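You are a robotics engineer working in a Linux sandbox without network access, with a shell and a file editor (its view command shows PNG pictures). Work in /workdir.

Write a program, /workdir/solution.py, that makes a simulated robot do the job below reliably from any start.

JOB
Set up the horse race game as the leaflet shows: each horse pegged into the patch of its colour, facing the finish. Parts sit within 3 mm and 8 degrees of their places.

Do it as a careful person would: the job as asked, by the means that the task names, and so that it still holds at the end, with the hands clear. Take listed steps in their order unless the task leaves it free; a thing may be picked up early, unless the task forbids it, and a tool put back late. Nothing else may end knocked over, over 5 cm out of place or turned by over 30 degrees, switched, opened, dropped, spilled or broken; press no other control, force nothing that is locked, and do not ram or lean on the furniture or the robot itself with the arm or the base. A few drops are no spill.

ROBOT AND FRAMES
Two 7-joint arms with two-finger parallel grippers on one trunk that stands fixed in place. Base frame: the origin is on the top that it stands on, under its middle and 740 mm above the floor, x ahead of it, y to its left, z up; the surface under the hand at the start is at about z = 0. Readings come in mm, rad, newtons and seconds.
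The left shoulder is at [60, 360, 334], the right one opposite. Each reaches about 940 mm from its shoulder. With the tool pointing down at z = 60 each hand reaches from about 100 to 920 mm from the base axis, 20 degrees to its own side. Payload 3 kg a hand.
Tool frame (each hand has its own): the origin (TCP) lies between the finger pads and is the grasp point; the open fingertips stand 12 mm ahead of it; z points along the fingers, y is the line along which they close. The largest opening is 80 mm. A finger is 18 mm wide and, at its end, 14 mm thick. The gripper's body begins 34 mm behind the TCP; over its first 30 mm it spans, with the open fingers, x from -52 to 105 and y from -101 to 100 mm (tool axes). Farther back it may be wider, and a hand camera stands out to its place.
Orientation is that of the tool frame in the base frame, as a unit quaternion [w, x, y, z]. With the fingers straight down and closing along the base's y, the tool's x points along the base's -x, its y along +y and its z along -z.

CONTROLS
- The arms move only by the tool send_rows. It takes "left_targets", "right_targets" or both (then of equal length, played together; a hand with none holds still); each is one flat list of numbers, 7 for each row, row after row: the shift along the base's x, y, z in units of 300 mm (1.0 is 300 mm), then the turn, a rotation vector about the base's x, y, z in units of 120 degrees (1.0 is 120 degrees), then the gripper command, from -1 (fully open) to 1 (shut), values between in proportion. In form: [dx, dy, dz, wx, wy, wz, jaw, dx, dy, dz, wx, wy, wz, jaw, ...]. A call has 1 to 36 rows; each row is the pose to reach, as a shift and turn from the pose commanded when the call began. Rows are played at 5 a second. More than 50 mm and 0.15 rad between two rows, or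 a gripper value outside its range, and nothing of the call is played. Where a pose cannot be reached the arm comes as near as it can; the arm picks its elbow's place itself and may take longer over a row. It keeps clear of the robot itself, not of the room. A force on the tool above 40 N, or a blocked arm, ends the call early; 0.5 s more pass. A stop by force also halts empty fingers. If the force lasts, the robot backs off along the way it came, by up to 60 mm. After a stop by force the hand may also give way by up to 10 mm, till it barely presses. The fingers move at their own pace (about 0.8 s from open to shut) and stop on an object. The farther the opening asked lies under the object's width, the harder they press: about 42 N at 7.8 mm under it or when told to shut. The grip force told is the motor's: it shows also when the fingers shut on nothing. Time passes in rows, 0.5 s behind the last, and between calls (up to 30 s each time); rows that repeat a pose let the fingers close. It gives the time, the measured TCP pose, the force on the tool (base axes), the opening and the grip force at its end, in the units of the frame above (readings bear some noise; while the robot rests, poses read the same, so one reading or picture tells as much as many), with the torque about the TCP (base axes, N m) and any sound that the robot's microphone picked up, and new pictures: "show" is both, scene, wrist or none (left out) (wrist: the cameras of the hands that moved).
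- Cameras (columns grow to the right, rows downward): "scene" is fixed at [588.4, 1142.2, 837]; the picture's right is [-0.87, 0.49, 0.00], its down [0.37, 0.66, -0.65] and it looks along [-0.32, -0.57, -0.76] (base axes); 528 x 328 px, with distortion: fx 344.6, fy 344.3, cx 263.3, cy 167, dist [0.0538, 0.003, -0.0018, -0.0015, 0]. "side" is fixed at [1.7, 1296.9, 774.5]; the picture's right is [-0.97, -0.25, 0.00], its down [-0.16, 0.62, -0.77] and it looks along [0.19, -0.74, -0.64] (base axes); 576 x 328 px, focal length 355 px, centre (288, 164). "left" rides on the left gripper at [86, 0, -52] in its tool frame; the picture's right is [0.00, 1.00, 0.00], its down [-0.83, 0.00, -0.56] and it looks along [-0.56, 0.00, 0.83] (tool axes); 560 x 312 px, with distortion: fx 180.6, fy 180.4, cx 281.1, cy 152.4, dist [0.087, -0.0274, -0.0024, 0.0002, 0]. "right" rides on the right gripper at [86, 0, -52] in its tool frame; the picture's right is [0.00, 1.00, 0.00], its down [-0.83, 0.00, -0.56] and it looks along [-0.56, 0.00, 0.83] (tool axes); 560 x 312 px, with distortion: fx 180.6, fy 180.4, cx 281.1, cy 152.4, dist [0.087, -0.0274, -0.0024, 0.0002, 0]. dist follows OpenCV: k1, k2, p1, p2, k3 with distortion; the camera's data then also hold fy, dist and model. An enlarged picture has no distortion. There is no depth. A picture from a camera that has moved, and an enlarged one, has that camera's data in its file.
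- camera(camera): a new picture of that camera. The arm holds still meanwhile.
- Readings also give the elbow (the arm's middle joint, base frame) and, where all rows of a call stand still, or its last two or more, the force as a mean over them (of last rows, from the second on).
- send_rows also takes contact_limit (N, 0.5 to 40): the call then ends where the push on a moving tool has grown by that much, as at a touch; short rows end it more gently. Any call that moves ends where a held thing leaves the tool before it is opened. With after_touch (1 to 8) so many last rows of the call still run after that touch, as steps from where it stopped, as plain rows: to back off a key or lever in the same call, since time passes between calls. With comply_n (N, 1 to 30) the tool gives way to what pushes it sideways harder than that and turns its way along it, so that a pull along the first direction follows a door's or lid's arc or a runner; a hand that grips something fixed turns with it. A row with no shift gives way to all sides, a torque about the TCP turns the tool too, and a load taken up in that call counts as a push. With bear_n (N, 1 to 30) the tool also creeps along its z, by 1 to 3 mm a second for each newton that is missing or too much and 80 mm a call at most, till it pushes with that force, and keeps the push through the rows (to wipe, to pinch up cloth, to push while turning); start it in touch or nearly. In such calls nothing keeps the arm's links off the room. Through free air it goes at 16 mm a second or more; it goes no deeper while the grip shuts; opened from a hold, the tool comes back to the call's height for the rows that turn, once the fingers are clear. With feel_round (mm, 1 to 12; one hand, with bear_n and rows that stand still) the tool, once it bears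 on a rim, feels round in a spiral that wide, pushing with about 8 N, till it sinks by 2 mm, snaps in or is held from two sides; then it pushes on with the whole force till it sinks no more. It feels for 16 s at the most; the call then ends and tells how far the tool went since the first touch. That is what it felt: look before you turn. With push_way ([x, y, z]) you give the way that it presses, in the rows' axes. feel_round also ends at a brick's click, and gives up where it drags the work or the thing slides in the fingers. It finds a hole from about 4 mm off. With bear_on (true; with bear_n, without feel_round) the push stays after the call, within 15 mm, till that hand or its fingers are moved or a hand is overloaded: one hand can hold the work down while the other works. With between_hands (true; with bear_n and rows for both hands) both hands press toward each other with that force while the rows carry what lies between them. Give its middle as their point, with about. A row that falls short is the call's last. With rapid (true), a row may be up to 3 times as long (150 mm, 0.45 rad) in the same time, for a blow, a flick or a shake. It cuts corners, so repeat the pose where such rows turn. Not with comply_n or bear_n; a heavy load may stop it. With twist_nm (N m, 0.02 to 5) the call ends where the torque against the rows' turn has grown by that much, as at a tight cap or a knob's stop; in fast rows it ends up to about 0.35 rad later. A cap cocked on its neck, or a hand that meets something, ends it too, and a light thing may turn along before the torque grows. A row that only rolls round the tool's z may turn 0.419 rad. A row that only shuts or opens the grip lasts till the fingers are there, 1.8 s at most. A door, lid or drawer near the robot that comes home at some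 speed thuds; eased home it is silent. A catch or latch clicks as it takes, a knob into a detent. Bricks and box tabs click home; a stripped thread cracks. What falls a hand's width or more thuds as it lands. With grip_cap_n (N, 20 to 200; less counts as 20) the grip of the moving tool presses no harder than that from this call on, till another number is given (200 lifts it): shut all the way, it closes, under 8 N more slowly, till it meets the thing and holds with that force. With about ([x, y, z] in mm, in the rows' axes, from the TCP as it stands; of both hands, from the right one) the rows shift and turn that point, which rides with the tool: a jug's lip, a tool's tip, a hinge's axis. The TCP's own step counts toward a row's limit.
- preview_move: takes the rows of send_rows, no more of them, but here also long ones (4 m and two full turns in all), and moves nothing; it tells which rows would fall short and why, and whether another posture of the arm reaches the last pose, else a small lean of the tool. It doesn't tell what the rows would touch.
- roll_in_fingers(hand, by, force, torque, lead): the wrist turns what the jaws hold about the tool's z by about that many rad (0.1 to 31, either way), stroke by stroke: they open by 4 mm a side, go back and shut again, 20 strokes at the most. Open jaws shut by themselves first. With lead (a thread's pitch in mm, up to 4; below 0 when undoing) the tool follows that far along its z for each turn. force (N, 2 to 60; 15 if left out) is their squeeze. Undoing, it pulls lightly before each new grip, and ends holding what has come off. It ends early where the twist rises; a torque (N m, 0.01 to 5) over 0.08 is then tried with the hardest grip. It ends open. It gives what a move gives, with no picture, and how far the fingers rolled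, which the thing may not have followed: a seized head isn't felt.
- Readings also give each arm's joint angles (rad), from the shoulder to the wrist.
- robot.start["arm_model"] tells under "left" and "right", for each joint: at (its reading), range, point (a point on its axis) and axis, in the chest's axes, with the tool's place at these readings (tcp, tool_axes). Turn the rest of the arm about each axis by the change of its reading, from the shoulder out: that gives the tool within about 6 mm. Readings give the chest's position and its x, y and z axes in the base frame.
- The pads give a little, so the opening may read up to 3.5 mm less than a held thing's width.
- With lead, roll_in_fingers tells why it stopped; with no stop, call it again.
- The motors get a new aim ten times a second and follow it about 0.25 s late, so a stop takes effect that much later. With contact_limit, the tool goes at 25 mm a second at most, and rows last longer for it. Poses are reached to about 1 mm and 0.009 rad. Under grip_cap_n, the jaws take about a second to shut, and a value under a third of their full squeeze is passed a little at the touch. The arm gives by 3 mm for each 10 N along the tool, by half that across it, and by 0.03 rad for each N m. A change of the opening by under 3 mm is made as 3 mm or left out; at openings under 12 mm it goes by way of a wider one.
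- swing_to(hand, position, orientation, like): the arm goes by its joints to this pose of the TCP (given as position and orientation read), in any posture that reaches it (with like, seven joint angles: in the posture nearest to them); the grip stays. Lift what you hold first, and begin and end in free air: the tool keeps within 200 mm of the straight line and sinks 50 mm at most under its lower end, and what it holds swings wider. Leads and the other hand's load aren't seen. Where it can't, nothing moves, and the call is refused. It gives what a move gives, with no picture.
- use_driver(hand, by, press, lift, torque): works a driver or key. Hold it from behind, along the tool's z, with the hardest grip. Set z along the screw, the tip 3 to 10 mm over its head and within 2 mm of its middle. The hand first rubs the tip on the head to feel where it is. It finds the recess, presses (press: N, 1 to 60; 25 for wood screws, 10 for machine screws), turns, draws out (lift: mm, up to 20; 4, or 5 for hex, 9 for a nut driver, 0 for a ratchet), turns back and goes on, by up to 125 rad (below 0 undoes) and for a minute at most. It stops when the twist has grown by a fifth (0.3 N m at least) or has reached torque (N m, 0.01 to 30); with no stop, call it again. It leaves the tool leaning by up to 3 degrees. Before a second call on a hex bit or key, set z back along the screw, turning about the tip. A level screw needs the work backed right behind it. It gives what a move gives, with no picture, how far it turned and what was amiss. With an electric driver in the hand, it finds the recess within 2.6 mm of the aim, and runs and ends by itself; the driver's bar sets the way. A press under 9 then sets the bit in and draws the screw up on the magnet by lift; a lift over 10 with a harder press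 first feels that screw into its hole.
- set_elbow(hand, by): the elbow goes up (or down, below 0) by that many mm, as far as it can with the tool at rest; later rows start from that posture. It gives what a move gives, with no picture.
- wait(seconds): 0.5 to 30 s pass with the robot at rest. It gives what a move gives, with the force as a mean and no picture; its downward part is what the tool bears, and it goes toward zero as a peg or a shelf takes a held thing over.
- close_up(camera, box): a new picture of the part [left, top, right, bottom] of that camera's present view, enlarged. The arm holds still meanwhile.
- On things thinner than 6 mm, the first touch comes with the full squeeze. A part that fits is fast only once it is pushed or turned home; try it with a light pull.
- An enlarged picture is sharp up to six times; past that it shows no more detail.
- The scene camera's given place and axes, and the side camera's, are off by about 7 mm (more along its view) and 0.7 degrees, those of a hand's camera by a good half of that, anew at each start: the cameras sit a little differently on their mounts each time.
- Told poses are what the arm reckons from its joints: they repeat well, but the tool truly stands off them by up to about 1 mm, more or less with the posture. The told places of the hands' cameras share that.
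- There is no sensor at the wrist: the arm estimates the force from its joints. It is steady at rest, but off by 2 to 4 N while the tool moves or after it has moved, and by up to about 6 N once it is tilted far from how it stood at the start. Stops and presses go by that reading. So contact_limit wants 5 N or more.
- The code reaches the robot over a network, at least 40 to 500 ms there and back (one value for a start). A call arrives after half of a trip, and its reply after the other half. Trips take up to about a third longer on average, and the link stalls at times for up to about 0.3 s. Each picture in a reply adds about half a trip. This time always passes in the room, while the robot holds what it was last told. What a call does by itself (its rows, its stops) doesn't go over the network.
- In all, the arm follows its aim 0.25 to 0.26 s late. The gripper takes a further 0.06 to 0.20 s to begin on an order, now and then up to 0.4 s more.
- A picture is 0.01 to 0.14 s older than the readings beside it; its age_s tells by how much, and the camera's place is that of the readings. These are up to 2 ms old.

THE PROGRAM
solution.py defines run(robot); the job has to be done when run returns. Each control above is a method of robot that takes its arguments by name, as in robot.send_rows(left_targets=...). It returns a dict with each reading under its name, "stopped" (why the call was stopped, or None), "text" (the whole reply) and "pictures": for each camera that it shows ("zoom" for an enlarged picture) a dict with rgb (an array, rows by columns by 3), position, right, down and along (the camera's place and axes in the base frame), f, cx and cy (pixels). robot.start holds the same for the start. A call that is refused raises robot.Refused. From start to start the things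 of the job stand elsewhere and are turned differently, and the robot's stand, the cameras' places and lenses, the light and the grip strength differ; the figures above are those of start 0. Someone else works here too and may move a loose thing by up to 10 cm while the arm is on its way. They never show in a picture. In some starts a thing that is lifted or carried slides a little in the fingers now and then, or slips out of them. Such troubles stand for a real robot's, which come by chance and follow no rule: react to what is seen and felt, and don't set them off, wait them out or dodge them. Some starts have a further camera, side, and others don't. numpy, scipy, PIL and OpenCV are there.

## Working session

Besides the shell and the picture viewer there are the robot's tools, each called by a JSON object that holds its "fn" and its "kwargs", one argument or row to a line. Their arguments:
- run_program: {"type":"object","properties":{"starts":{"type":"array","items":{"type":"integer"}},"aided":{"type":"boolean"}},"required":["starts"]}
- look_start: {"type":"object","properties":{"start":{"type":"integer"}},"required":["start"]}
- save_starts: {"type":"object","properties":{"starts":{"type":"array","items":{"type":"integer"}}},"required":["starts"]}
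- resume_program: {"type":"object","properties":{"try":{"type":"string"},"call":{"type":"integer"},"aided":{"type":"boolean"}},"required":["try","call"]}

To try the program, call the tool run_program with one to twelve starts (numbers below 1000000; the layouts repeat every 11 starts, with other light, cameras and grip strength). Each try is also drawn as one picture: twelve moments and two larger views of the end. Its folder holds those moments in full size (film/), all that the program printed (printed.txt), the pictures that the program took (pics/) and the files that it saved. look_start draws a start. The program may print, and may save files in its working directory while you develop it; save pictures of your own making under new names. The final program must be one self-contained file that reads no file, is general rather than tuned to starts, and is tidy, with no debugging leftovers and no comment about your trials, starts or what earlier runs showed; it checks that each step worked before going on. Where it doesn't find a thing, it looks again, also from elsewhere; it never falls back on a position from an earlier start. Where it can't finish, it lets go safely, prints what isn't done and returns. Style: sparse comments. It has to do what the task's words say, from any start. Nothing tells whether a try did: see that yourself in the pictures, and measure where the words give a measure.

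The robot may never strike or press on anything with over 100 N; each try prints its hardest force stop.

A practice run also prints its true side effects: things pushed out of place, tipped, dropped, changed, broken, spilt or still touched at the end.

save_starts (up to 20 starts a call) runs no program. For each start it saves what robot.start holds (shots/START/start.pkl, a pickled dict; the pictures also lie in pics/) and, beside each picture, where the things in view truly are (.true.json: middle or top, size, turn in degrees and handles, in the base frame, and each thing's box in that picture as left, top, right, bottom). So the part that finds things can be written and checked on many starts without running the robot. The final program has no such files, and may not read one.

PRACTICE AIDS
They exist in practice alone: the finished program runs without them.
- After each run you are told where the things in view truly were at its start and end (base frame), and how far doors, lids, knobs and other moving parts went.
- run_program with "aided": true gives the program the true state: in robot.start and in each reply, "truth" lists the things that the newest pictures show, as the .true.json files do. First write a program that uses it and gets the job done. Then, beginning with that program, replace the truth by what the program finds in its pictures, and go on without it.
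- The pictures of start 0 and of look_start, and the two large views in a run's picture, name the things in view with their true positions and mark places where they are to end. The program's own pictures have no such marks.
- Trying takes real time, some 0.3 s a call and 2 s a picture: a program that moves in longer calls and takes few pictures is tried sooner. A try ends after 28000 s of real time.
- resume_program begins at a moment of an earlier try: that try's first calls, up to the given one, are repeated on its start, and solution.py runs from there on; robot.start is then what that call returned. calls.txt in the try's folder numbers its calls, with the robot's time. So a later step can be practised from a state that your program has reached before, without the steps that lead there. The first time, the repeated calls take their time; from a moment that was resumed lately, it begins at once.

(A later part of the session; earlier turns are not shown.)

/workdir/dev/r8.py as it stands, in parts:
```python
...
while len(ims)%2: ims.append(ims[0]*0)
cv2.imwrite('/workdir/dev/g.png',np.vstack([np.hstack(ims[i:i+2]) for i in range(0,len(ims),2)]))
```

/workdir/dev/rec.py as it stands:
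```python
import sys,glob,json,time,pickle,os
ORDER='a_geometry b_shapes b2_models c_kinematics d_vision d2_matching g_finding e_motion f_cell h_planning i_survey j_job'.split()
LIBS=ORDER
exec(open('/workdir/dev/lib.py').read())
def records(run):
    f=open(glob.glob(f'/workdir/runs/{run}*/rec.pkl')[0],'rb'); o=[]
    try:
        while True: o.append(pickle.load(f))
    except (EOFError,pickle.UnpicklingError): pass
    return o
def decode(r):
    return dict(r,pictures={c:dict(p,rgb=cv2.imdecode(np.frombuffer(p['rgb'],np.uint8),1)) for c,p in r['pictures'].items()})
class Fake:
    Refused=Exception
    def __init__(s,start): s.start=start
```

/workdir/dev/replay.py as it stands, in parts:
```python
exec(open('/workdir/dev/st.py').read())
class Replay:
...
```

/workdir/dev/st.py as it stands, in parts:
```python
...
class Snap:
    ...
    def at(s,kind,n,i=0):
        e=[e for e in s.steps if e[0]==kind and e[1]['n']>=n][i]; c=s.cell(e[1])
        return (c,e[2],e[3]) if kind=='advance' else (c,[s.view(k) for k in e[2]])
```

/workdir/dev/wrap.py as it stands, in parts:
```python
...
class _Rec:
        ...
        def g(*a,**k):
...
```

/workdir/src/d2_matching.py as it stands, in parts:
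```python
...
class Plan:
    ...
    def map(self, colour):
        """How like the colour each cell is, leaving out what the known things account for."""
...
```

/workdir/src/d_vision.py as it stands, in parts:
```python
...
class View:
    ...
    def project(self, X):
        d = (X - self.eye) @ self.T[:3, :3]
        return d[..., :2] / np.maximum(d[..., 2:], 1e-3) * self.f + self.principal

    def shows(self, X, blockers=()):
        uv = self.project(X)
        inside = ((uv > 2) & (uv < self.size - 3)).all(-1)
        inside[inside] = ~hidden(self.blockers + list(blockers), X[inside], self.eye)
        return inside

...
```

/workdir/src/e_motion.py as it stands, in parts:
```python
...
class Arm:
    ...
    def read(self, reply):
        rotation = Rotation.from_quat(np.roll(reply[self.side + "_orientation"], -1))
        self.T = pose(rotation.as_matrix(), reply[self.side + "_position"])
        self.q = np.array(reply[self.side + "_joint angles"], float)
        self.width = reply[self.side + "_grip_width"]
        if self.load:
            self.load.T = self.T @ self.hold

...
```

{"fn": "run_program", "kwargs": {
  "starts": [660,661,662,663,664,665,666,667,668,669,670]
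}}

```text
start 660: the program ran to its end; ended at 823 s after 446 calls; force stops 0; side effects: none; picture: runs/031_start660/film.png
truly, at the start (base frame, mm): race track board middle [319.0, 469.0, 11.0], turned -92.0 degrees; red horse middle [503.0, 848.0, 25.0], turned -177.0 degrees; blue horse middle [320.0, 925.0, 25.0], turned -27.0 degrees; yellow horse middle [109.0, 737.0, 25.0], turned 20.0 degrees; purple horse middle [131.0, 869.0, 25.0], turned -136.0 degrees; orange horse middle [459.0, 687.0, 25.0], turned -16.0 degrees; black horse middle [57.0, 604.0, 25.0], turned -25.0 degrees; white fence middle [112.0, 222.0, 5.0], turned 52.0 degrees; white fence middle [79.0, 110.0, 20.0], turned 110.0 degrees; white fence middle [359.0, 203.0, 30.0], turned -90.0 degrees; white fence middle [122.0, 536.0, 20.0], turned 86.0 degrees; striped post middle [459.0, 251.0, 58.0], turned -90.0 degrees; striped post middle [459.0, 203.0, 58.0], turned -90.0 degrees; little gold cup middle [459.0, 155.0, 35.0], turned -90.0 degrees; finish beam middle [349.0, 103.0, 13.0], turned -95.0 degrees; vanilla ring donut middle [399.0, 14.0, 18.0], turned -82.0 degrees
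truly, at the end (base frame, mm): race track board middle [319.0, 469.0, 11.0], turned -92.0 degrees; red horse middle [413.0, 599.0, 37.0], turned -92.0 degrees; blue horse middle [375.0, 536.0, 37.0], turned -91.0 degrees; yellow horse middle [341.0, 601.0, 37.0], turned -92.0 degrees; purple horse middle [303.0, 538.0, 37.0], turned -92.0 degrees; orange horse middle [269.0, 603.0, 37.0], turned -92.0 degrees; black horse middle [231.0, 540.0, 37.0], turned -92.0 degrees; white fence middle [197.0, 449.0, 32.0], turned 88.0 degrees; white fence middle [201.0, 576.0, 32.0], turned 88.0 degrees; white fence middle [440.0, 442.0, 32.0], turned 88.0 degrees; white fence middle [444.0, 570.0, 32.0], turned -92.0 degrees; striped post middle [437.0, 349.0, 60.0], turned -92.0 degrees; striped post middle [193.0, 357.0, 60.0], turned 10.0 degrees; little gold cup middle [332.0, 311.0, 37.0], turned 73.0 degrees; finish beam middle [316.0, 353.0, 110.0], turned -92.0 degrees
Setback: the post slipped out
The game is set up.

start 661: the program crashed; ended at 3393 s after 1800 calls; force stops 0; side effects: none; picture: runs/031_start661/film.png
truly, at the start (base frame, mm): race track board middle [361.0, 276.0, 11.0], turned -90.0 degrees; red horse middle [353.0, 211.0, 28.0], turned 156.0 degrees; blue horse middle [307.0, 754.0, 25.0], turned -60.0 degrees; yellow horse middle [467.0, 573.0, 25.0], turned 84.0 degrees; purple horse middle [162.0, 492.0, 25.0], turned -148.0 degrees; orange horse middle [464.0, 664.0, 25.0], turned 68.0 degrees; black horse middle [393.0, 682.0, 25.0], turned 173.0 degrees; white fence middle [216.0, -4.0, 30.0], turned -92.0 degrees; white fence middle [261.0, -5.0, 30.0], turned -92.0 degrees; white fence middle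 [123.0, -16.0, 20.0], turned 61.0 degrees; white fence middle [351.0, -9.0, 30.0], turned -92.0 degrees; striped post middle [408.0, 37.0, 58.0], turned -92.0 degrees; striped post middle [406.0, -11.0, 58.0], turned -92.0 degrees; little gold cup middle [547.0, 22.0, 25.0], turned 60.0 degrees; finish beam middle [347.0, -110.0, 13.0], turned -87.0 degrees; race game leaflet middle [620.0, 269.0, 133.0], turned -89.0 degrees
truly, at the end (base frame, mm): race track board middle [360.0, 274.0, 11.0], turned -90.0 degrees; red horse middle [450.0, 406.0, 37.0], turned -90.0 degrees; blue horse middle [414.0, 342.0, 37.0], turned -90.0 degrees; yellow horse middle [378.0, 406.0, 37.0], turned -90.0 degrees; purple horse middle [342.0, 342.0, 37.0], turned -90.0 degrees; orange horse middle [306.0, 406.0, 37.0], turned -90.0 degrees; black horse middle [549.0, 484.0, 25.0], turned -35.0 degrees; white fence middle [238.0, 378.0, 32.0], turned 90.0 degrees; white fence middle [482.0, 250.0, 32.0], turned 90.0 degrees; white fence middle [238.0, 250.0, 32.0], turned 90.0 degrees; white fence middle [482.0, 378.0, 32.0], turned -90.0 degrees; striped post middle [482.0, 157.0, 60.0], turned 133.0 degrees; striped post middle [238.0, 157.0, 60.0], turned 149.0 degrees; little gold cup middle [378.0, 116.0, 37.0], turned 120.0 degrees; finish beam middle [360.0, 158.0, 110.0], turned 90.0 degrees; fence block middle [316.0, -8.0, 10.0], turned -92.0 degrees
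in _run_module_as_main
  File "<frozen runpy>", line 88, in _run_code
  File "solution.py", line 2329, in run
    _run(R); log('end')
    ~~~~^^^
  File "solution.py", line 2206, in run
    fill(cell, name, slot)
    ~~~~^^^^^^^^^^^^^^^^^^
  File "solution.py", line 2289, in g
    try: r=f(*a,**k)
           ~^^^^^^^^
  File "solution.py", line 2178, in fill
    setbacks += filter(None, [attempt(advance, cell, name, slot)])
                              ~~~~~~~^^^^^^^^^^^^^^^^^^^^^^^^^^^
  File "solution.py", line 2154, in attempt
    step(*arguments)
    ~~~~^^^^^^^^^^^^
  File "solution.py", line 2271, in advance
    pickle.dump(('advance',state(c),name,slot),out); out.flush(); return adv(c,name,slot,*a)
                                                                         ~~~^^^^^^^^^^^^^^^^
  File "solution.py", line 2144, in advance
    pick(cell, part, steps[0])
    ~~~~^^^^^^^^^^^^^^^^^^^^^^
  File "solution.py", line 2289, in g
    try: r=f(*a,**k)
           ~^^^^^^^^
  File "solution.py", line 1926, in pick
    return hunt(cell, part, [view])
  File "solution.py", line 2289, in g
    try: r=f(*a,**k)
           ~^^^^^^^^
  File "solution.py", line 1821, in hunt
    views = [*tour(cell, spots, views), *views]
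              ~~~~^^^^^^^^^^^^^^^^^^^^
  File "solution.py", line 2289, in g
    try: r=f(*a,**k)
           ~^^^^^^^^
  File "solution.py", line 1655, in tour
    views.append(arm.look(np.vstack(new[:, None] + lattice((-45, 45), (-45, 45), (-15, 40))), 3))
                 ~~~~~~~~^^^^^^^^^^^^^^^^^^^^^^^^^^^^^^^^^^^^^^^^^^^^^^^^^^^^^^^^^^^^^^^^^^^^^^^
  File "solution.py", line 1207, in look
    view = View(self.cell.photograph(self.side, uv.min(0) - 4, uv.max(0) + 4, zoom), self.cast, self.mount)
                ~~~~~~~~~~~~~~~~~~~~^^^^^^^^^^^^^^^^^^^^^^^^^^^^^^^^^^^^^^^^^^^^^^^
  File "solution.py", line 1319, in photograph
    tiles = [self.call("close_up", camera=camera, box=[*corner.tolist(), *(corner + size).tolist()])["pictures"]["zoom"]
             ~~~~~~~~~^^^^^^^^^^^^^^^^^^^^^^^^^^^^^^^^^^^^^^^^^^^^^^^^^^^^^^^^^^^^^^^^^^^^^^^^^^^^^^
  File "solution.py", line 1242, in call
    reply = getattr(self.robot, control)(**arguments)
  File "solution.py", line 2238, in f
    if s.n>1800: s.log('CALL CAP'); raise RuntimeError('call cap')
                                    ^^^^^^^^^^^^^^^^^^^^^^^^^^^^^^
RuntimeError: call cap

start 662: the program ran to its end; ended at 801 s after 455 calls; force stops 0; side effects: none; picture: runs/031_start662/film.png
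truly, at the start (base frame, mm): race track board middle [335.0, 180.0, 11.0], turned -90.0 degrees; red horse middle [531.0, 466.0, 25.0], turned -77.0 degrees; blue horse middle [477.0, 602.0, 25.0], turned -172.0 degrees; yellow horse middle [100.0, 173.0, 25.0], turned -136.0 degrees; purple horse middle [112.0, 570.0, 25.0], turned 3.0 degrees; orange horse middle [469.0, 404.0, 25.0], turned -43.0 degrees; black horse middle [378.0, 653.0, 25.0], turned -178.0 degrees; white fence middle [217.0, -130.0, 30.0], turned -54.0 degrees; white fence middle [129.0, -130.0, 20.0], turned -99.0 degrees; white fence middle [316.0, -101.0, 30.0], turned -94.0 degrees; white fence middle [361.0, -104.0, 30.0], turned -94.0 degrees; striped post middle [419.0, -60.0, 58.0], turned -94.0 degrees; striped post middle [416.0, -108.0, 58.0], turned -94.0 degrees; little gold cup middle [501.0, -107.0, 12.0], turned 93.0 degrees; finish beam middle [332.0, -210.0, 13.0], turned -92.0 degrees; race game leaflet middle [608.0, 142.0, 133.0], turned -88.0 degrees
truly, at the end (base frame, mm): race track board middle [331.0, 176.0, 11.0], turned -90.0 degrees; red horse middle [420.0, 309.0, 37.0], turned -90.0 degrees; blue horse middle [385.0, 245.0, 37.0], turned -90.0 degrees; yellow horse middle [348.0, 309.0, 37.0], turned -90.0 degrees; purple horse middle [312.0, 244.0, 37.0], turned -89.0 degrees; orange horse middle [276.0, 307.0, 37.0], turned -90.0 degrees; black horse middle [241.0, 244.0, 37.0], turned -90.0 degrees; white fence middle [209.0, 151.0, 32.0], turned -90.0 degrees; white fence middle [208.0, 279.0, 32.0], turned 90.0 degrees; white fence middle [453.0, 153.0, 32.0], turned -90.0 degrees; white fence middle [452.0, 281.0, 32.0], turned -90.0 degrees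; striped post middle [453.0, 61.0, 60.0], turned 146.0 degrees; striped post middle [210.0, 59.0, 60.0], turned 117.0 degrees; little gold cup middle [350.0, 18.0, 37.0], turned 15.0 degrees; finish beam middle [332.0, 60.0, 110.0], turned -90.0 degrees
The game is set up.

start 663: the program ran to its end; ended at 799 s after 429 calls; force stops 0; side effects: none; picture: runs/031_start663/film.png
truly, at the start (base frame, mm): race track board middle [333.0, 36.0, 11.0], turned -86.0 degrees; red horse middle [214.0, 465.0, 25.0], turned -81.0 degrees; blue horse middle [457.0, 277.0, 25.0], turned 90.0 degrees; yellow horse middle [279.0, 502.0, 25.0], turned 74.0 degrees; purple horse middle [59.0, 175.0, 25.0], turned 123.0 degrees; orange horse middle [500.0, 296.0, 25.0], turned -97.0 degrees; black horse middle [438.0, 504.0, 25.0], turned -158.0 degrees; white fence middle [225.0, -248.0, 30.0], turned -90.0 degrees; white fence middle [93.0, -128.0, 20.0], turned 95.0 degrees; white fence middle [315.0, -248.0, 30.0], turned -90.0 degrees; white fence middle [111.0, -207.0, 20.0], turned -1.0 degrees; striped post middle [415.0, -200.0, 58.0], turned -90.0 degrees; striped post middle [415.0, -248.0, 58.0], turned -90.0 degrees; little gold cup middle [516.0, -275.0, 25.0], turned 66.0 degrees; finish beam middle [357.0, -355.0, 13.0], turned -85.0 degrees; race game leaflet middle [615.0, 16.0, 133.0], turned -90.0 degrees
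truly, at the end (base frame, mm): race track board middle [332.0, 37.0, 11.0], turned -86.0 degrees; red horse middle [413.0, 174.0, 37.0], turned -86.0 degrees; blue horse middle [382.0, 108.0, 37.0], turned -86.0 degrees; yellow horse middle [341.0, 169.0, 37.0], turned -87.0 degrees; purple horse middle [310.0, 103.0, 37.0], turned -86.0 degrees; orange horse middle [269.0, 165.0, 37.0], turned -86.0 degrees; black horse middle [238.0, 99.0, 37.0], turned -86.0 degrees; white fence middle [456.0, 22.0, 32.0], turned -86.0 degrees; white fence middle [204.0, 132.0, 32.0], turned -86.0 degrees; white fence middle [447.0, 149.0, 32.0], turned -86.0 degrees; white fence middle [213.0, 4.0, 32.0], turned -86.0 degrees; striped post middle [462.0, -70.0, 60.0], turned -101.0 degrees; striped post middle [219.0, -87.0, 60.0], turned -101.0 degrees; little gold cup middle [362.0, -119.0, 37.0], turned -71.0 degrees; finish beam middle [340.0, -79.0, 110.0], turned 94.0 degrees
The game is set up.

start 664: the program ran to its end; ended at 946 s after 473 calls; force stops 0; side effects: none; picture: runs/031_start664/film.png
truly, at the start (base frame, mm): race track board middle [310.0, 385.0, 11.0], turned -91.0 degrees; red horse middle [527.0, 662.0, 25.0], turned -47.0 degrees; blue horse middle [157.0, 776.0, 25.0], turned -36.0 degrees; yellow horse middle [250.0, 637.0, 35.0], turned -90.0 degrees; purple horse middle [484.0, 814.0, 25.0], turned -153.0 degrees; orange horse middle [59.0, 637.0, 25.0], turned -143.0 degrees; black horse middle [378.0, 809.0, 25.0], turned 11.0 degrees; white fence middle [225.0, 102.0, 30.0], turned -90.0 degrees; white fence middle [270.0, 102.0, 30.0], turned -90.0 degrees; white fence middle [315.0, 102.0, 30.0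], turned -90.0 degrees; white fence middle [549.0, 96.0, 20.0], turned 47.0 degrees; striped post middle [415.0, 150.0, 58.0], turned -90.0 degrees; striped post middle [415.0, 102.0, 58.0], turned -90.0 degrees; little gold cup middle [130.0, 180.0, 25.0], turned 147.0 degrees; finish beam middle [274.0, -6.0, 13.0], turned -89.0 degrees; race game leaflet middle [616.0, 387.0, 133.0], turned -90.0 degrees
truly, at the end (base frame, mm): race track board middle [311.0, 382.0, 11.0], turned -91.0 degrees; red horse middle [404.0, 512.0, 37.0], turned -90.0 degrees; blue horse middle [366.0, 449.0, 37.0], turned -92.0 degrees; yellow horse middle [332.0, 514.0, 37.0], turned -91.0 degrees; purple horse middle [295.0, 450.0, 37.0], turned -91.0 degrees; orange horse middle [260.0, 515.0, 37.0], turned -92.0 degrees; black horse middle [223.0, 452.0, 37.0], turned -91.0 degrees; white fence middle [191.0, 488.0, 32.0], turned 89.0 degrees; white fence middle [188.0, 361.0, 32.0], turned -91.0 degrees; white fence middle [435.0, 483.0, 32.0], turned -92.0 degrees; white fence middle [432.0, 355.0, 32.0], turned -91.0 degrees; striped post middle [430.0, 263.0, 60.0], turned 135.0 degrees; striped post middle [187.0, 268.0, 60.0], turned -2.0 degrees; little gold cup middle [325.0, 223.0, 37.0], turned 116.0 degrees; finish beam middle [308.0, 266.0, 110.0], turned -91.0 degrees
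Setback: the fence is not seen to be down
The game is set up.

start 665: the program ran to its end; ended at 847 s after 482 calls; force stops 0; side effects: none; picture: runs/031_start665/film.png
truly, at the start (base frame, mm): race track board middle [343.0, 383.0, 11.0], turned -89.0 degrees; red horse middle [83.0, 662.0, 25.0], turned -25.0 degrees; blue horse middle [512.0, 700.0, 25.0], turned 83.0 degrees; yellow horse middle [460.0, 629.0, 25.0], turned 163.0 degrees; purple horse middle [182.0, 675.0, 6.0], turned 164.0 degrees; orange horse middle [63.0, 496.0, 25.0], turned -127.0 degrees; black horse middle [353.0, 827.0, 25.0], turned -46.0 degrees; white fence middle [216.0, 72.0, 30.0], turned 125.0 degrees; white fence middle [270.0, 102.0, 30.0], turned -90.0 degrees; white fence middle [328.0, 179.0, 20.0], turned -179.0 degrees; white fence middle [360.0, 102.0, 30.0], turned -90.0 degrees; striped post middle [415.0, 150.0, 58.0], turned -90.0 degrees; striped post middle [415.0, 102.0, 58.0], turned -90.0 degrees; little gold cup middle [519.0, 115.0, 25.0], turned -154.0 degrees; finish beam middle [271.0, -6.0, 13.0], turned -89.0 degrees; vanilla ring donut middle [399.0, -86.0, 18.0], turned -82.0 degrees
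truly, at the end (base frame, mm): race track board middle [343.0, 383.0, 11.0], turned -88.0 degrees; red horse middle [429.0, 518.0, 37.0], turned -89.0 degrees; blue horse middle [395.0, 453.0, 37.0], turned -88.0 degrees; yellow horse middle [357.0, 516.0, 37.0], turned -88.0 degrees; purple horse middle [323.0, 451.0, 37.0], turned -88.0 degrees; orange horse middle [285.0, 514.0, 37.0], turned -88.0 degrees; black horse middle [251.0, 449.0, 37.0], turned -88.0 degrees; white fence middle [222.0, 356.0, 32.0], turned -88.0 degrees; white fence middle [218.0, 484.0, 32.0], turned 92.0 degrees; white fence middle [462.0, 491.0, 32.0], turned -88.0 degrees; white fence middle [466.0, 363.0, 32.0], turned 92.0 degrees; striped post middle [468.0, 271.0, 60.0], turned -118.0 degrees; striped post middle [225.0, 263.0, 60.0], turned -46.0 degrees; little gold cup middle [365.0, 226.0, 37.0], turned 86.0 degrees; finish beam middle [347.0, 267.0, 110.0], turned -88.0 degrees
The game is set up.

start 666: the program ran to its end; ended at 852 s after 441 calls; force stops 0; side effects: none; picture: runs/031_start666/film.png
truly, at the start (base frame, mm): race track board middle [325.0, 272.0, 11.0], turned -91.0 degrees; red horse middle [330.0, 749.0, 25.0], turned 58.0 degrees; blue horse middle [512.0, 582.0, 25.0], turned 6.0 degrees; yellow horse middle [218.0, 723.0, 25.0], turned 168.0 degrees; purple horse middle [78.0, 539.0, 25.0], turned 92.0 degrees; orange horse middle [169.0, 498.0, 25.0], turned -139.0 degrees; black horse middle [519.0, 642.0, 25.0], turned 111.0 degrees; white fence middle [72.0, 194.0, 20.0], turned -38.0 degrees; white fence middle [117.0, 28.0, 20.0], turned 41.0 degrees; white fence middle [322.0, -10.0, 30.0], turned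 -88.0 degrees; white fence middle [367.0, -8.0, 30.0], turned -88.0 degrees; striped post middle [420.0, 42.0, 58.0], turned -88.0 degrees; striped post middle [422.0, -6.0, 58.0], turned -88.0 degrees; little gold cup middle [72.0, -72.0, 25.0], turned -29.0 degrees; finish beam middle [466.0, -113.0, 13.0], turned 91.0 degrees; race game leaflet middle [586.0, 332.0, 133.0], turned -90.0 degrees
truly, at the end (base frame, mm): race track board middle [326.0, 272.0, 11.0], turned -91.0 degrees; red horse middle [419.0, 403.0, 37.0], turned -91.0 degrees; blue horse middle [381.0, 339.0, 37.0], turned -91.0 degrees; yellow horse middle [347.0, 404.0, 37.0], turned -91.0 degrees; purple horse middle [309.0, 340.0, 37.0], turned -91.0 degrees; orange horse middle [275.0, 405.0, 37.0], turned -91.0 degrees; black horse middle [237.0, 343.0, 37.0], turned -92.0 degrees; white fence middle [206.0, 379.0, 32.0], turned 89.0 degrees; white fence middle [203.0, 251.0, 32.0], turned -91.0 degrees; white fence middle [447.0, 246.0, 32.0], turned -92.0 degrees; white fence middle [450.0, 373.0, 32.0], turned -92.0 degrees; striped post middle [445.0, 154.0, 60.0], turned 32.0 degrees; striped post middle [201.0, 159.0, 60.0], turned -59.0 degrees; little gold cup middle [340.0, 114.0, 37.0], turned 30.0 degrees; finish beam middle [324.0, 157.0, 110.0], turned -91.0 degrees
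The game is set up.

start 667: the program ran to its end; ended at 906 s after 513 calls; force stops 1, the hardest at 40 N; side effects: none; picture: runs/031_start667/film.png
truly, at the start (base frame, mm): race track board middle [335.0, 380.0, 11.0], turned -90.0 degrees; red horse middle [480.0, 681.0, 25.0], turned -138.0 degrees; blue horse middle [124.0, 643.0, 25.0], turned 101.0 degrees; yellow horse middle [471.0, 625.0, 25.0], turned -10.0 degrees; purple horse middle [135.0, 491.0, 25.0], turned -30.0 degrees; orange horse middle [400.0, 637.0, 35.0], turned -90.0 degrees; black horse middle [178.0, 647.0, 6.0], turned 148.0 degrees; white fence middle [240.0, 117.0, 30.0], turned -96.0 degrees; white fence middle [285.0, 112.0, 30.0], turned -96.0 degrees; white fence middle [111.0, 142.0, 20.0], turned 42.0 degrees; white fence middle [375.0, 103.0, 30.0], turned -96.0 degrees; striped post middle [434.0, 146.0, 58.0], turned -96.0 degrees; striped post middle [430.0, 98.0, 58.0], turned -96.0 degrees; little gold cup middle [516.0, 105.0, 25.0], turned 85.0 degrees; finish beam middle [335.0, -4.0, 13.0], turned -90.0 degrees; horse block middle [325.0, 680.0, 10.0], turned -90.0 degrees
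truly, at the end (base frame, mm): race track board middle [335.0, 380.0, 11.0], turned -90.0 degrees; red horse middle [425.0, 511.0, 37.0], turned -89.0 degrees; blue horse middle [389.0, 448.0, 37.0], turned -91.0 degrees; yellow horse middle [353.0, 511.0, 37.0], turned -91.0 degrees; purple horse middle [317.0, 448.0, 37.0], turned -90.0 degrees; orange horse middle [281.0, 511.0, 37.0], turned -91.0 degrees; black horse middle [245.0, 448.0, 37.0], turned -90.0 degrees; white fence middle [213.0, 356.0, 32.0], turned 90.0 degrees; white fence middle [457.0, 355.0, 32.0], turned 90.0 degrees; white fence middle [213.0, 484.0, 32.0], turned -90.0 degrees; white fence middle [457.0, 483.0, 32.0], turned -90.0 degrees; striped post middle [457.0, 263.0, 60.0], turned -171.0 degrees; striped post middle [213.0, 264.0, 60.0], turned -49.0 degrees; little gold cup middle [353.0, 222.0, 37.0], turned 55.0 degrees; finish beam middle [335.0, 264.0, 110.0], turned -90.0 degrees
Setback: the black horse was missed
Setback: the right arm has no way there
The game is set up.

start 668: the program ran to its end; ended at 2906 s after 1279 calls; force stops 1, the hardest at 40 N; side effects: none; picture: runs/031_start668/film.png
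truly, at the start (base frame, mm): race track board middle [341.0, -512.0, 11.0], turned -92.0 degrees; red horse middle [325.0, -263.0, 35.0], turned -90.0 degrees; blue horse middle [475.0, -77.0, 25.0], turned -66.0 degrees; yellow horse middle [137.0, -238.0, 25.0], turned 24.0 degrees; purple horse middle [138.0, -473.0, 25.0], turned -153.0 degrees; orange horse middle [206.0, -82.0, 25.0], turned -10.0 degrees; black horse middle [544.0, -174.0, 25.0], turned -173.0 degrees; white fence middle [225.0, -798.0, 30.0], turned -90.0 degrees; white fence middle [270.0, -798.0, 30.0], turned -90.0 degrees; white fence middle [116.0, -595.0, 20.0], turned -84.0 degrees; white fence middle [130.0, -774.0, 20.0], turned 31.0 degrees; striped post middle [415.0, -750.0, 58.0], turned -90.0 degrees; striped post middle [415.0, -798.0, 58.0], turned -90.0 degrees; little gold cup middle [469.0, -748.0, 25.0], turned -119.0 degrees; finish beam middle [375.0, -908.0, 13.0], turned -89.0 degrees; fence block middle [325.0, -798.0, 10.0], turned -90.0 degrees
truly, at the end (base frame, mm): race track board middle [323.0, -514.0, 11.0], turned -88.0 degrees; red horse middle [409.0, -379.0, 37.0], turned -88.0 degrees; blue horse middle [375.0, -444.0, 37.0], turned -88.0 degrees; yellow horse middle [337.0, -381.0, 37.0], turned -88.0 degrees; purple horse middle [303.0, -447.0, 37.0], turned -88.0 degrees; orange horse middle [265.0, -384.0, 37.0], turned -88.0 degrees; black horse middle [231.0, -449.0, 37.0], turned -88.0 degrees; white fence middle [198.0, -414.0, 32.0], turned -88.0 degrees; white fence middle [446.0, -533.0, 32.0], turned -88.0 degrees; white fence middle [442.0, -406.0, 32.0], turned -88.0 degrees; white fence middle [202.0, -542.0, 32.0], turned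 92.0 degrees; striped post middle [449.0, -626.0, 60.0], turned 107.0 degrees; striped post middle [206.0, -634.0, 60.0], turned 138.0 degrees; little gold cup middle [347.0, -671.0, 37.0], turned 137.0 degrees; finish beam middle [327.0, -630.0, 110.0], turned -88.0 degrees
Setback: the fence slipped out
Setback: the board was not where it had been
Setback: the fence did not go in
Setback: the fence did not go in
Setback: the right arm has no way there
Setback: the fence did not go in
Setback: the right arm has no way there
Setback: the right arm has no way there
Setback: the right arm has no way there
Setback: the right arm has no way there
Setback: the fence is not seen to be down
Setback: the fence did not go in
Setback: the fence is not seen to be down
Setback: there is no way to bring the fence to its place
Setback: the right arm has no way there
The game is set up.

start 669: the program ran to its end; ended at 752 s after 401 calls; force stops 0; side effects: none; picture: runs/031_start669/film.png
truly, at the start (base frame, mm): race track board middle [339.0, 478.0, 11.0], turned -93.0 degrees; red horse middle [150.0, 493.0, 25.0], turned 53.0 degrees; blue horse middle [301.0, 939.0, 25.0], turned -119.0 degrees; yellow horse middle [130.0, 828.0, 25.0], turned -157.0 degrees; purple horse middle [93.0, 645.0, 25.0], turned -3.0 degrees; orange horse middle [466.0, 715.0, 25.0], turned 111.0 degrees; black horse middle [554.0, 812.0, 25.0], turned 54.0 degrees; white fence middle [225.0, 202.0, 30.0], turned -90.0 degrees; white fence middle [270.0, 202.0, 30.0], turned -90.0 degrees; white fence middle [566.0, 179.0, 20.0], turned -141.0 degrees; white fence middle [360.0, 202.0, 30.0], turned -90.0 degrees; striped post middle [415.0, 250.0, 58.0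], turned -90.0 degrees; striped post middle [415.0, 202.0, 58.0], turned -90.0 degrees; little gold cup middle [119.0, 229.0, 25.0], turned 120.0 degrees; finish beam middle [389.0, 87.0, 13.0], turned -88.0 degrees; vanilla ring donut middle [399.0, 14.0, 18.0], turned -82.0 degrees
truly, at the end (base frame, mm): race track board middle [339.0, 477.0, 11.0], turned -93.0 degrees; red horse middle [435.0, 605.0, 37.0], turned -93.0 degrees; blue horse middle [397.0, 543.0, 37.0], turned -93.0 degrees; yellow horse middle [364.0, 608.0, 37.0], turned -93.0 degrees; purple horse middle [325.0, 546.0, 37.0], turned -93.0 degrees; orange horse middle [292.0, 612.0, 37.0], turned -93.0 degrees; black horse middle [252.0, 550.0, 37.0], turned -93.0 degrees; white fence middle [223.0, 587.0, 32.0], turned 87.0 degrees; white fence middle [216.0, 459.0, 32.0], turned 87.0 degrees; white fence middle [460.0, 448.0, 32.0], turned -93.0 degrees; white fence middle [466.0, 575.0, 32.0], turned -93.0 degrees; striped post middle [212.0, 368.0, 60.0], turned -5.0 degrees; striped post middle [456.0, 355.0, 60.0], turned -93.0 degrees; little gold cup middle [350.0, 318.0, 37.0], turned 101.0 degrees; finish beam middle [334.0, 362.0, 110.0], turned -93.0 degrees
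The game is set up.

start 670: the program ran to its end; ended at 714 s after 455 calls; force stops 0; side effects: none; picture: runs/031_start670/film.png
truly, at the start (base frame, mm): race track board middle [318.0, -27.0, 11.0], turned -90.0 degrees; red horse middle [83.0, 177.0, 25.0], turned 109.0 degrees; blue horse middle [475.0, 347.0, 25.0], turned -62.0 degrees; yellow horse middle [135.0, 166.0, 25.0], turned 102.0 degrees; purple horse middle [299.0, 317.0, 35.0], turned -90.0 degrees; orange horse middle [374.0, 231.0, 35.0], turned -90.0 degrees; black horse middle [302.0, 410.0, 25.0], turned 33.0 degrees; white fence middle [225.0, -298.0, 30.0], turned -90.0 degrees; white fence middle [80.0, -191.0, 20.0], turned 100.0 degrees; white fence middle [315.0, -298.0, 30.0], turned -90.0 degrees; white fence middle [577.0, -256.0, 20.0], turned -125.0 degrees; striped post middle [415.0, -250.0, 58.0], turned -90.0 degrees; striped post middle [415.0, -298.0, 58.0], turned -90.0 degrees; little gold cup middle [492.0, -331.0, 11.0], turned 77.0 degrees; finish beam middle [273.0, -408.0, 13.0], turned -94.0 degrees; race game leaflet middle [605.0, 28.0, 133.0], turned -92.0 degrees
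truly, at the end (base frame, mm): race track board middle [319.0, -29.0, 11.0], turned -90.0 degrees; red horse middle [409.0, 102.0, 37.0], turned -90.0 degrees; blue horse middle [373.0, 39.0, 37.0], turned -90.0 degrees; yellow horse middle [337.0, 103.0, 37.0], turned -90.0 degrees; purple horse middle [301.0, 39.0, 37.0], turned -90.0 degrees; orange horse middle [265.0, 103.0, 37.0], turned -90.0 degrees; black horse middle [229.0, 39.0, 37.0], turned -90.0 degrees; white fence middle [197.0, -52.0, 32.0], turned 90.0 degrees; white fence middle [197.0, 75.0, 32.0], turned 90.0 degrees; white fence middle [441.0, -54.0, 32.0], turned 90.0 degrees; white fence middle [441.0, 74.0, 32.0], turned -91.0 degrees; striped post middle [441.0, -145.0, 60.0], turned -165.0 degrees; striped post middle [196.0, -145.0, 60.0], turned -90.0 degrees; little gold cup middle [336.0, -187.0, 37.0], turned -90.0 degrees; finish beam middle [319.0, -145.0, 110.0], turned -90.0 degrees; chocolate ring donut middle [241.0, -644.0, 18.0], turned 169.0 degrees
Setback: the fence is not seen to be down
The game is set up.
```

```bash
cd /workdir; grep -n -E "black" runs/031_start661/log.txt | grep -v "tumbled" | head -40 | cut -c1-210
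```

```text
18:  73  118.0   58    search black horse [(1.12, 393, 682, 25), (1.11, 393, 682, 25), (0.91, 392, 675, 35), (0.74, 389, 668, 45), (0.72, 395, 692, 6)]
80: 190  362.7  101 ===  black horse [-68. -90.   0.]
81: 190  362.7  101  plan black horse [393.  681.9  24.6] 4.3 [l c0.7 tilt15 roll0 at[-1. -0. 26.] w10+14] [l c3.2 tilt15 roll0 at[-1. -0. 26.] w10+7]
86: 198  375.8  102  plan black horse [393.5 680.1  85.1] 3.3 [l c3.3 tilt15 roll0 at[-1. -0. 26.] w11+7]
98: 199  379.8  102 HALT in place the black horse slipped out
99: 199  379.8  102 HUNT black horse
102: 211  387.8  103     seat black horse False False 0.00 0.00 0.00 0.00 
103: 211  387.8  106    search black horse [(0.53, 366, 676, 25), (0.53, 359, 676, 25), (0.48, 552, 479, 6), (0.43, 435, 462, 25), (0.42, 437, 462, 25)]
105: 211  387.8  121 stock; missing ['black horse'] True
107: 255  456.2  126     seat black horse False False 0.23 0.26 0.19 0.22 
108: 255  456.2  132    search black horse [(0.45, 408, -157, 6), (0.42, 214, -162, 25), (0.42, 214, -160, 25), (0.42, 214, -225, 25), (0.41, 440, -207, 25)]
110: 255  456.2  152 stock; missing ['black horse'] True
112: 300  542.5  160     seat black horse False False 0.17 0.21 0.20 0.20 
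113: 300  542.5  166    search black horse [(0.46, 547, 500, 25), (0.43, 214, -224, 25), (0.43, 549, 497, 25), (0.43, 548, 496, 25), (0.42, 215, -223, 25)]
115: 300  542.5  197 stock; missing ['black horse'] True
116: 300  542.5  197 HALT in hunt the black horse was not found
117: 300  542.5  197 HUNT black horse
119: 337  614.4  202     seat black horse False False 0.24 0.24 0.22 0.21 
120: 337  614.4  209    search black horse [(0.5, 647, 502, 25), (0.48, 652, 504, 25), (0.46, 213, -161, 25), (0.45, 408, -158, 6), (0.43, 214, -162, 25)]
122: 337  614.4  224 stock; missing ['black horse'] True
124: 385  688.7  232     seat black horse False False 0.23 0.23 0.22 0.21 
125: 385  688.7  237    search black horse [(0.42, 423, -201, 25), (0.42, 214, -225, 25), (0.42, 423, -189, 25), (0.4, 420, -201, 25), (0.38, 215, -223, 25)]
128: 385  688.7  264  found black horse [ 432.4 -204.9   11.8] tilt 16 3 
129: 385  688.7  275  plan black horse [ 432.4 -204.9   11.8] NO WAY
130: 385  688.7  275 MAKE ROOM black horse [ 432.4 -204.9   11.8]
131: 385  688.7  357 SHOVE black horse [ 432.4 -204.9   11.8] right tilt 15 [ 532.8 -131.2   16.9] [-30.1 -23.2   0. ]
137: 397  746.4  358 HUNT black horse
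140: 408  756.1  359     seat black horse False False 0.00 0.00 0.00 0.00 
141: 408  756.1  363    search black horse [(0.53, 437, -256, 25), (0.52, 416, -147, 25), (0.51, 417, -148, 25), (0.5, 437, -268, 25), (0.47, 436, -255, 25)]
143: 408  756.1  378 stock; missing ['black horse'] True
145: 448  819.3  384     seat black horse False False 0.19 0.21 0.19 0.18 
146: 448  819.3  389    search black horse [(0.5, 642, 502, 25), (0.47, 646, 502, 25), (0.46, 437, -256, 25), (0.45, 438, -202, 25), (0.44, 437, -267, 25)]
148: 448  819.3  406 stock; missing ['black horse'] True
150: 491  897.5  414     seat black horse False False 0.18 0.15 0.15 0.16 
151: 491  897.5  419    search black horse [(0.52, 201, -162, 25), (0.5, 201, -162, 25), (0.46, 437, -256, 25), (0.43, 200, -227, 25), (0.43, 222, -140, 25)]
154: 491  897.5  445  found black horse [ 203.6 -177.2   12.8] tilt 36 3 
155: 491  897.5  446  plan black horse [ 203.6 -177.2   12.8] 3.9 [r c2.4 tilt11 roll-10 at[ 2. -0. 26.] w10+14] [r c1.1 tilt30 roll0 at[ 2. -0. 26.] w10+7]
161: 500  951.8  449 HUNT black horse
164: 512  964.5  451     seat black horse False False 0.00 0.00 0.00 0.00 
165: 512  964.5  457    search black horse [(0.49, 203, -205, 25), (0.48, 204, -205, 25), (0.47, 203, -203, 25), (0.4, 220, -174, 6), (0.38, 227, -166, 6)]
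```

```bash
cd /workdir; sed -n 86,104p runs/031_start661/log.txt | cut -c1-250; cat > dev/t4.py <<'E'
exec(open('/workdir/dev/st.py').read())
S=Snap(sys.argv[1]); c,views=S.at('stock',int(sys.argv[2])); P=np.array([float(a) for a in sys.argv[3:6]])
ims=[]
for v in views:
    if v.shows(P[None])[0]:
        u=v.project(P); r=int(75*v.f/np.linalg.norm(P-v.eye))
        im=cv2.getRectSubPix(v.raw,(2*r,2*r),tuple(map(float,u))); im=cv2.resize(im,(320,320),interpolation=cv2.INTER_CUBIC)
        cv2.putText(im,str(v.eye.round().astype(int)),(3,15),0,.5,(255,255,0),1); ims.append(im)
ims=ims[:8]
while len(ims)%4: ims.append(ims[0]*0)
cv2.imwrite('/workdir/dev/g.png',np.vstack([np.hstack(ims[i:i+4]) for i in range(0,len(ims),4)])[...,::-1])
E
python3 dev/t4.py 031_start661 300 549 484 25
```

```text
 198  375.8  102  plan black horse [393.5 680.1  85.1] 3.3 [l c3.3 tilt15 roll0 at[-1. -0. 26.] w11+7]
 198  375.8  102   place
 199  379.8  102    SWING STOPPED t: 379.8
left_position: [528.2, 530.4, 219.1]
left_orientation: [-0.25, 0.93, 0.259, 0.075]
left_force: [1.6, 0.0, -1.5]
left_ft_torque: [0.14, -0.15, 0.02]
left_grip_width: 0.0
left_finger_force: 30.0
left_joint angles: [-0.185, 0.0, -0.058, 2.429, -0.806, 0.742, -2.222]
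left_elbow: [140.1, 379.9, 
 199  379.8  102    SOUND heard: thud
 199  379.8  102 HALT in place the black horse slipped out
 199  379.8  102 HUNT black horse
 206  382.1  102 tour [array([396. , 697.2, 373.4])]
 211  387.8  102 tour [array([372.1, 433.6, 373.8])]
 211  387.8  103     seat black horse False False 0.00 0.00 0.00 0.00 
 211  387.8  106    search black horse [(0.53, 366, 676, 25), (0.53, 359, 676, 25), (0.48, 552, 479, 6), (0.43, 435, 462, 25), (0.42, 437, 462, 25)]
 211  387.8  121    tumbled black horse [(0.43, 399, 664, 34, 179), (0.42, 398, 664, 27, 175), (0.42, 398, 666, 41, 173), (0.4, 398, 666, 41, 173)]
```

View /workdir/dev/g.png

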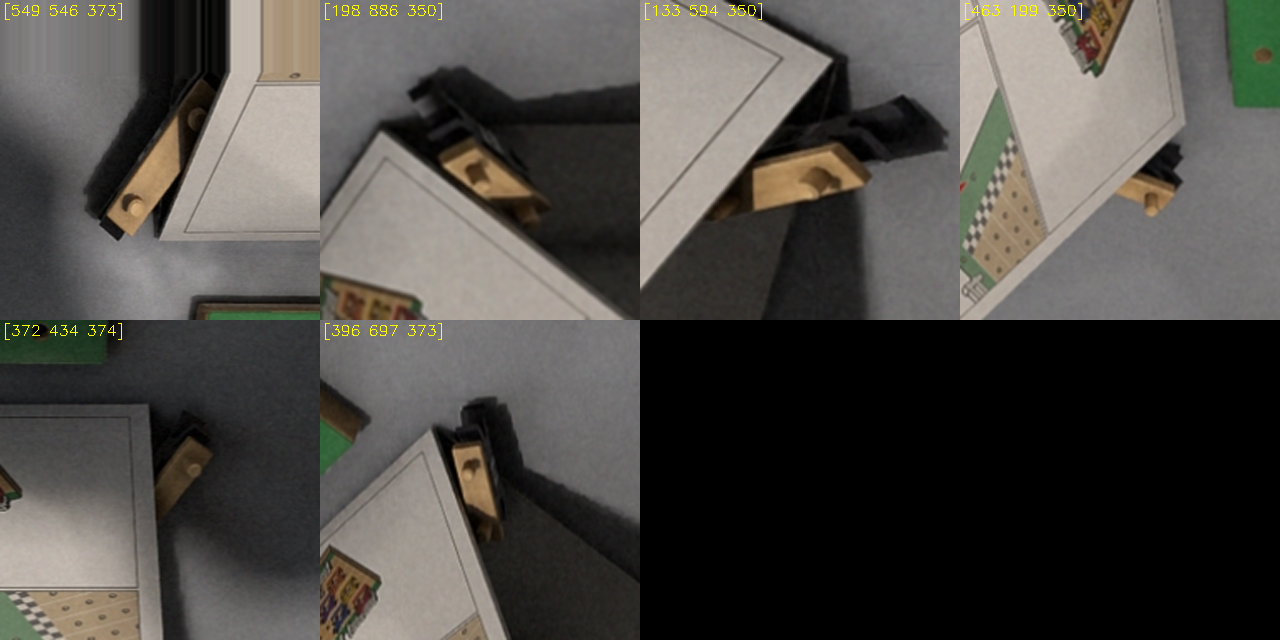

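```bash
cd /workdir; grep -E "HALT|NO WAY|HUNT|SHOVE|found|MAKE|===|ASIDE|INSERT| plan|seat f|STOPPED|board \[|shoved" runs/031_start668/log.txt | grep -v "search" | awk '$1>285' | cut -c1-5,19-190 | sed 's/  */ /g' | head -120
```

```text
 286 ALT in place the fence slipped out
 286 UNT fence
 297 seat fence False False 0.20 0.19 0.16 0.21 
 297 seat fence False False 0.13 0.14 0.17 0.12 
 297 found fence [ 447.3 -408.2 41.8] tilt 0 0 
 297 plan fence [ 447.3 -408.2 41.8] 17.3 [r c4.2 tilt17 roll-8 at[-50. 0. 33.] w10+16] [r c10.3 tilt17 roll-8 at[-50. 0. 33.] w10+7]
 302 UNT fence
 312 seat fence False False 0.20 0.28 0.26 0.18 
 312 seat fence False False 0.21 0.10 0.28 0.11 
 312 found fence [ 445.1 -405.9 32. ] tilt 0 0 
 312 plan fence [ 445.1 -405.9 32. ] NO WAY
 312 AKE ROOM fence [ 445.1 -405.9 32. ]
 312 HOVE fence [ 445.1 -405.9 32. ] right tilt 0 [ 439.8 -495.9 37. ] [-2.9 29.9 0. ]
 318 shoved to [ 445.1 -405.9 32. ] 
 318 UNT fence
 328 seat fence False False 0.21 0.29 0.27 0.20 
 328 seat fence False False 0.22 0.10 0.27 0.12 
 328 found fence [ 445.2 -405.9 32. ] tilt 0 0 
 328 plan fence [ 445.2 -405.9 32. ] NO WAY
 328 AKE ROOM fence [ 445.2 -405.9 32. ]
 328 HOVE fence [ 445.2 -405.9 32. ] right tilt 0 [ 439.9 -495.9 37. ] [-2.9 29.9 0. ]
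 334 shoved to [ 445.2 -405.9 32. ] 
 334 UNT fence
 344 seat fence False False 0.22 0.28 0.26 0.19 
 344 seat fence False False 0.21 0.09 0.27 0.12 
 344 found fence [ 445.1 -406.1 32. ] tilt 0 0 
 344 plan fence [ 445.1 -406.1 32. ] NO WAY
 344 AKE ROOM fence [ 445.1 -406.1 32. ]
 344 HOVE fence [ 445.1 -406.1 32. ] right tilt 0 [ 439.8 -496.1 37. ] [-2.9 29.9 0. ]
 350 shoved to [ 445.1 -406.1 32. ] 
 350 UNT fence
 360 seat fence False False 0.20 0.28 0.27 0.19 
 360 seat fence False False 0.20 0.10 0.27 0.12 
 360 found fence [ 445. -405.9 32. ] tilt 0 0 
 360 plan fence [ 445. -405.9 32. ] NO WAY
 360 AKE ROOM fence [ 445. -405.9 32. ]
 360 HOVE fence [ 445. -405.9 32. ] right tilt 0 [ 439.7 -495.9 37. ] [-2.9 29.9 0. ]
 366 shoved to [ 445. -405.9 32. ] 
 366 UNT fence
 376 seat fence False False 0.21 0.28 0.26 0.20 
 376 seat fence False False 0.21 0.09 0.28 0.12 
 376 found fence [ 445.1 -406. 32. ] tilt 0 0 
 376 plan fence [ 445.1 -406. 32. ] NO WAY
 376 AKE ROOM fence [ 445.1 -406. 32. ]
 376 HOVE fence [ 445.1 -406. 32. ] right tilt 0 [ 439.8 -496. 37. ] [-2.9 29.9 0. ]
 382 shoved to [ 445.1 -406. 32. ] 
 382 UNT fence
 392 seat fence False False 0.20 0.30 0.27 0.20 
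 392 seat fence False False 0.22 0.10 0.27 0.12 
 392 found fence [ 444.9 -406.1 32. ] tilt 0 0 
 392 plan fence [ 444.9 -406.1 32. ] NO WAY
 392 AKE ROOM fence [ 444.9 -406.1 32. ]
 392 HOVE fence [ 444.9 -406.1 32. ] right tilt 0 [ 439.6 -496.1 37. ] [-2.9 29.9 0. ]
 398 shoved to [ 444.9 -406.1 32. ] 
 398 UNT fence
 408 seat fence False False 0.21 0.29 0.26 0.20 
 408 seat fence False False 0.20 0.09 0.27 0.12 
 408 found fence [ 445. -406.1 32. ] tilt 0 0 
 408 plan fence [ 445. -406.1 32. ] NO WAY
 408 plan fence [ 129. -774.7 20. ] 11.2 [r c1.2 tilt45 roll0 at[54. 0. 31.] w10+14] [r c7.0 tilt46 roll8 at[54. 0. 31.] w10+7]
 416 plan fence [ 129.1 -773.4 79.2] 7.2 [r c7.2 tilt45 roll8 at[54. 0. 31.] w10+7]
 423 REFUSED swing_to right [ 330. -712.2 325. ] it found no way there; nothing moved
 429 oard [ 324.9 -513.2 22. ] -88.7
 429 ALT in place the board was not where it had been
 429 plan fence [ 330.4 -722.5 268.8] 7.1 [r c7.1 tilt46 roll8 at[54. 0. 31.] w10+7]
 435 INSERT False 41.4 [-0.3 -0.8 41.3]
 438 INSERT False 41.5 [ 0. -1.5 41.4]
 441 INSERT False 41.3 [ 0.2 -0.7 41.3]
 442 ALT in place the fence did not go in
 442 plan fence [ 199.5 -412.4 132.2] 11.9 [r c11.9 tilt46 roll8 at[54. 0. 30.] w10+7]
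 443 REFUSED swing_to right [ 269.9 -494.1 144.4] it found no way there; nothing moved
 446 REFUSED swing_to right [ 198. -465. 112.1] it found no way there; nothing moved
 451 plan fence [ 200.4 -412.6 96.8] 23.5 <meet [ 412. -442. 193.] w8> <meet [ 368. -378. 182.] w10> [r c10.5 tilt60 roll8 at[55. 0. 29.] w10+7]
 453 REFUSED swing_to right [ 411.7 -441.9 192.6] it found no way there; nothing moved
 467 plan fence [ 380.8 -398.1 176.8] 18.4 <meet [ 368. -379. 181.] w10> [r c10.5 tilt60 roll8 at[55. 0. 29.] w10+7]
 481 plan fence [ 380.2 -397.1 175.7] 10.5 [r c10.5 tilt61 roll8 at[56. 0. 30.] w10+7]
 487 INSERT False 44.8 [ 0.1 -0.2 44.6]
 490 INSERT False 44.6 [-0.4 -0.5 44.5]
 493 INSERT False 44.2 [-0.3 -0.7 44.1]
 494 ALT in place the fence did not go in
 494 ET ASIDE
 499 UNT fence
 511 seat fence False False 0.23 0.25 0.18 0.37 
 511 seat fence False False 0.00 0.00 0.00 0.00 
 511 found fence [ 116.9 -150.7 20. ] tilt 0 0 
 511 plan fence [ 423.2 -401.3 31.9] NO WAY
 511 plan fence [ 116.9 -150.7 20. ] 11.1 [r c1.2 tilt45 roll-0 at[54. 0. 31.] w10+14] [r c6.9 tilt46 roll8 at[54. 0. 31.] w10+7]
 519 plan fence [ 117.7 -150. 79.2] 7.0 [r c7.0 tilt46 roll8 at[53. 0. 31.] w10+7]
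 523 REFUSED swing_to right [ 198.1 -465.1 157.8] it found no way there; nothing moved
 527 REFUSED swing_to right [ 198.1 -465.1 157.8] it found no way there; nothing moved
 531 REFUSED swing_to right [ 198.1 -465.1 157.8] it found no way there; nothing moved
 535 REFUSED swing_to right [ 198.1 -465.1 157.8] it found no way there; nothing moved
 539 REFUSED swing_to right [ 198.1 -465.1 157.8] it found no way there; nothing moved
 543 REFUSED swing_to right [ 198.1 -465.1 157.8] it found no way there; nothing moved
 547 REFUSED swing_to right [ 198.1 -465.1 157.8] it found no way there; nothing moved
 549 ALT in place the right arm has no way there
 549 plan fence [ 200.1 -411.6 137. ] 11.8 [r c11.8 tilt46 roll8 at[53. 0. 31.] w10+7]
 555 INSERT False 40.8 [ 0.7 -0.5 40.8]
 558 INSERT False 32.4 [ 0.1 0.2 32. ]
 561 INSERT False 51.5 [ 0.2 -2.1 24.2]
 562 ALT in place the fence did not go in
 562 plan fence [ 198.1 -410. 128.5] 26.2 <meet [ 322. -442. 191.] w8> <meet [ 368. -378. 182.] w10> [r c12.9 tilt60 roll8 at[55. 0. 29.] w10+7]
 575 REFUSED swing_to right [ 60.1 -775.1 401.5] it found no way there; nothing moved
 578 plan fence [ 291. -398. 177.8] 20.9 <meet [ 368. -378. 182.] w10> [r c12.9 tilt60 roll8 at[55. 0. 29.] w10+7]
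 579 REFUSED swing_to right [ 60.1 -775.1 401.5] it found no way there; nothing moved
 595 plan fence [ 381. -398.4 174.7] 12.9 [r c12.9 tilt60 roll8 at[56. 0. 30.] w10+7]
 601 INSERT False 52.3 [ 1. -3.9 20.6]
 602 plan fence [ 198.9 -410.8 107. ] 12.1 [r c12.1 tilt44 roll8 at[55. 0. 32.] w10+7]
 605 REFUSED swing_to right [ 198. -466.1 158.7] it found no way there; nothing moved
 610 REFUSED swing_to right [ 198. -466.1 158.7] it found no way there; nothing moved
 615 REFUSED swing_to right [ 198. -466.1 158.7] it found no way there; nothing moved
 620 REFUSED swing_to right [ 198. -466.1 158.7] it found no way there; nothing moved
 625 REFUSED swing_to right [ 198. -466.1 158.7] it found no way there; nothing moved
 630 REFUSED swing_to right [ 198. -466.1 158.7] it found no way there; nothing moved
 635 REFUSED swing_to right [ 198. -466.1 158.7] it found no way there; nothing moved
 637 ALT in place the right arm has no way there
 637 plan fence [ 199.5 -410.9 137.2] 15.1 [r c15.1 tilt44 roll8 at[55. 0. 32.] w10+7]
 638 REFUSED swing_to right [ 198.1 -466. 268.8] it found no way there; nothing moved
 644 plan fence [ 198.2 -410.3 95.2] 15.7 [r c15.7 tilt41 roll8 at[55. 0. 32.] w10+7]
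 653 INSERT False 53.3 [ 1.7 -4.4 19.7]
```

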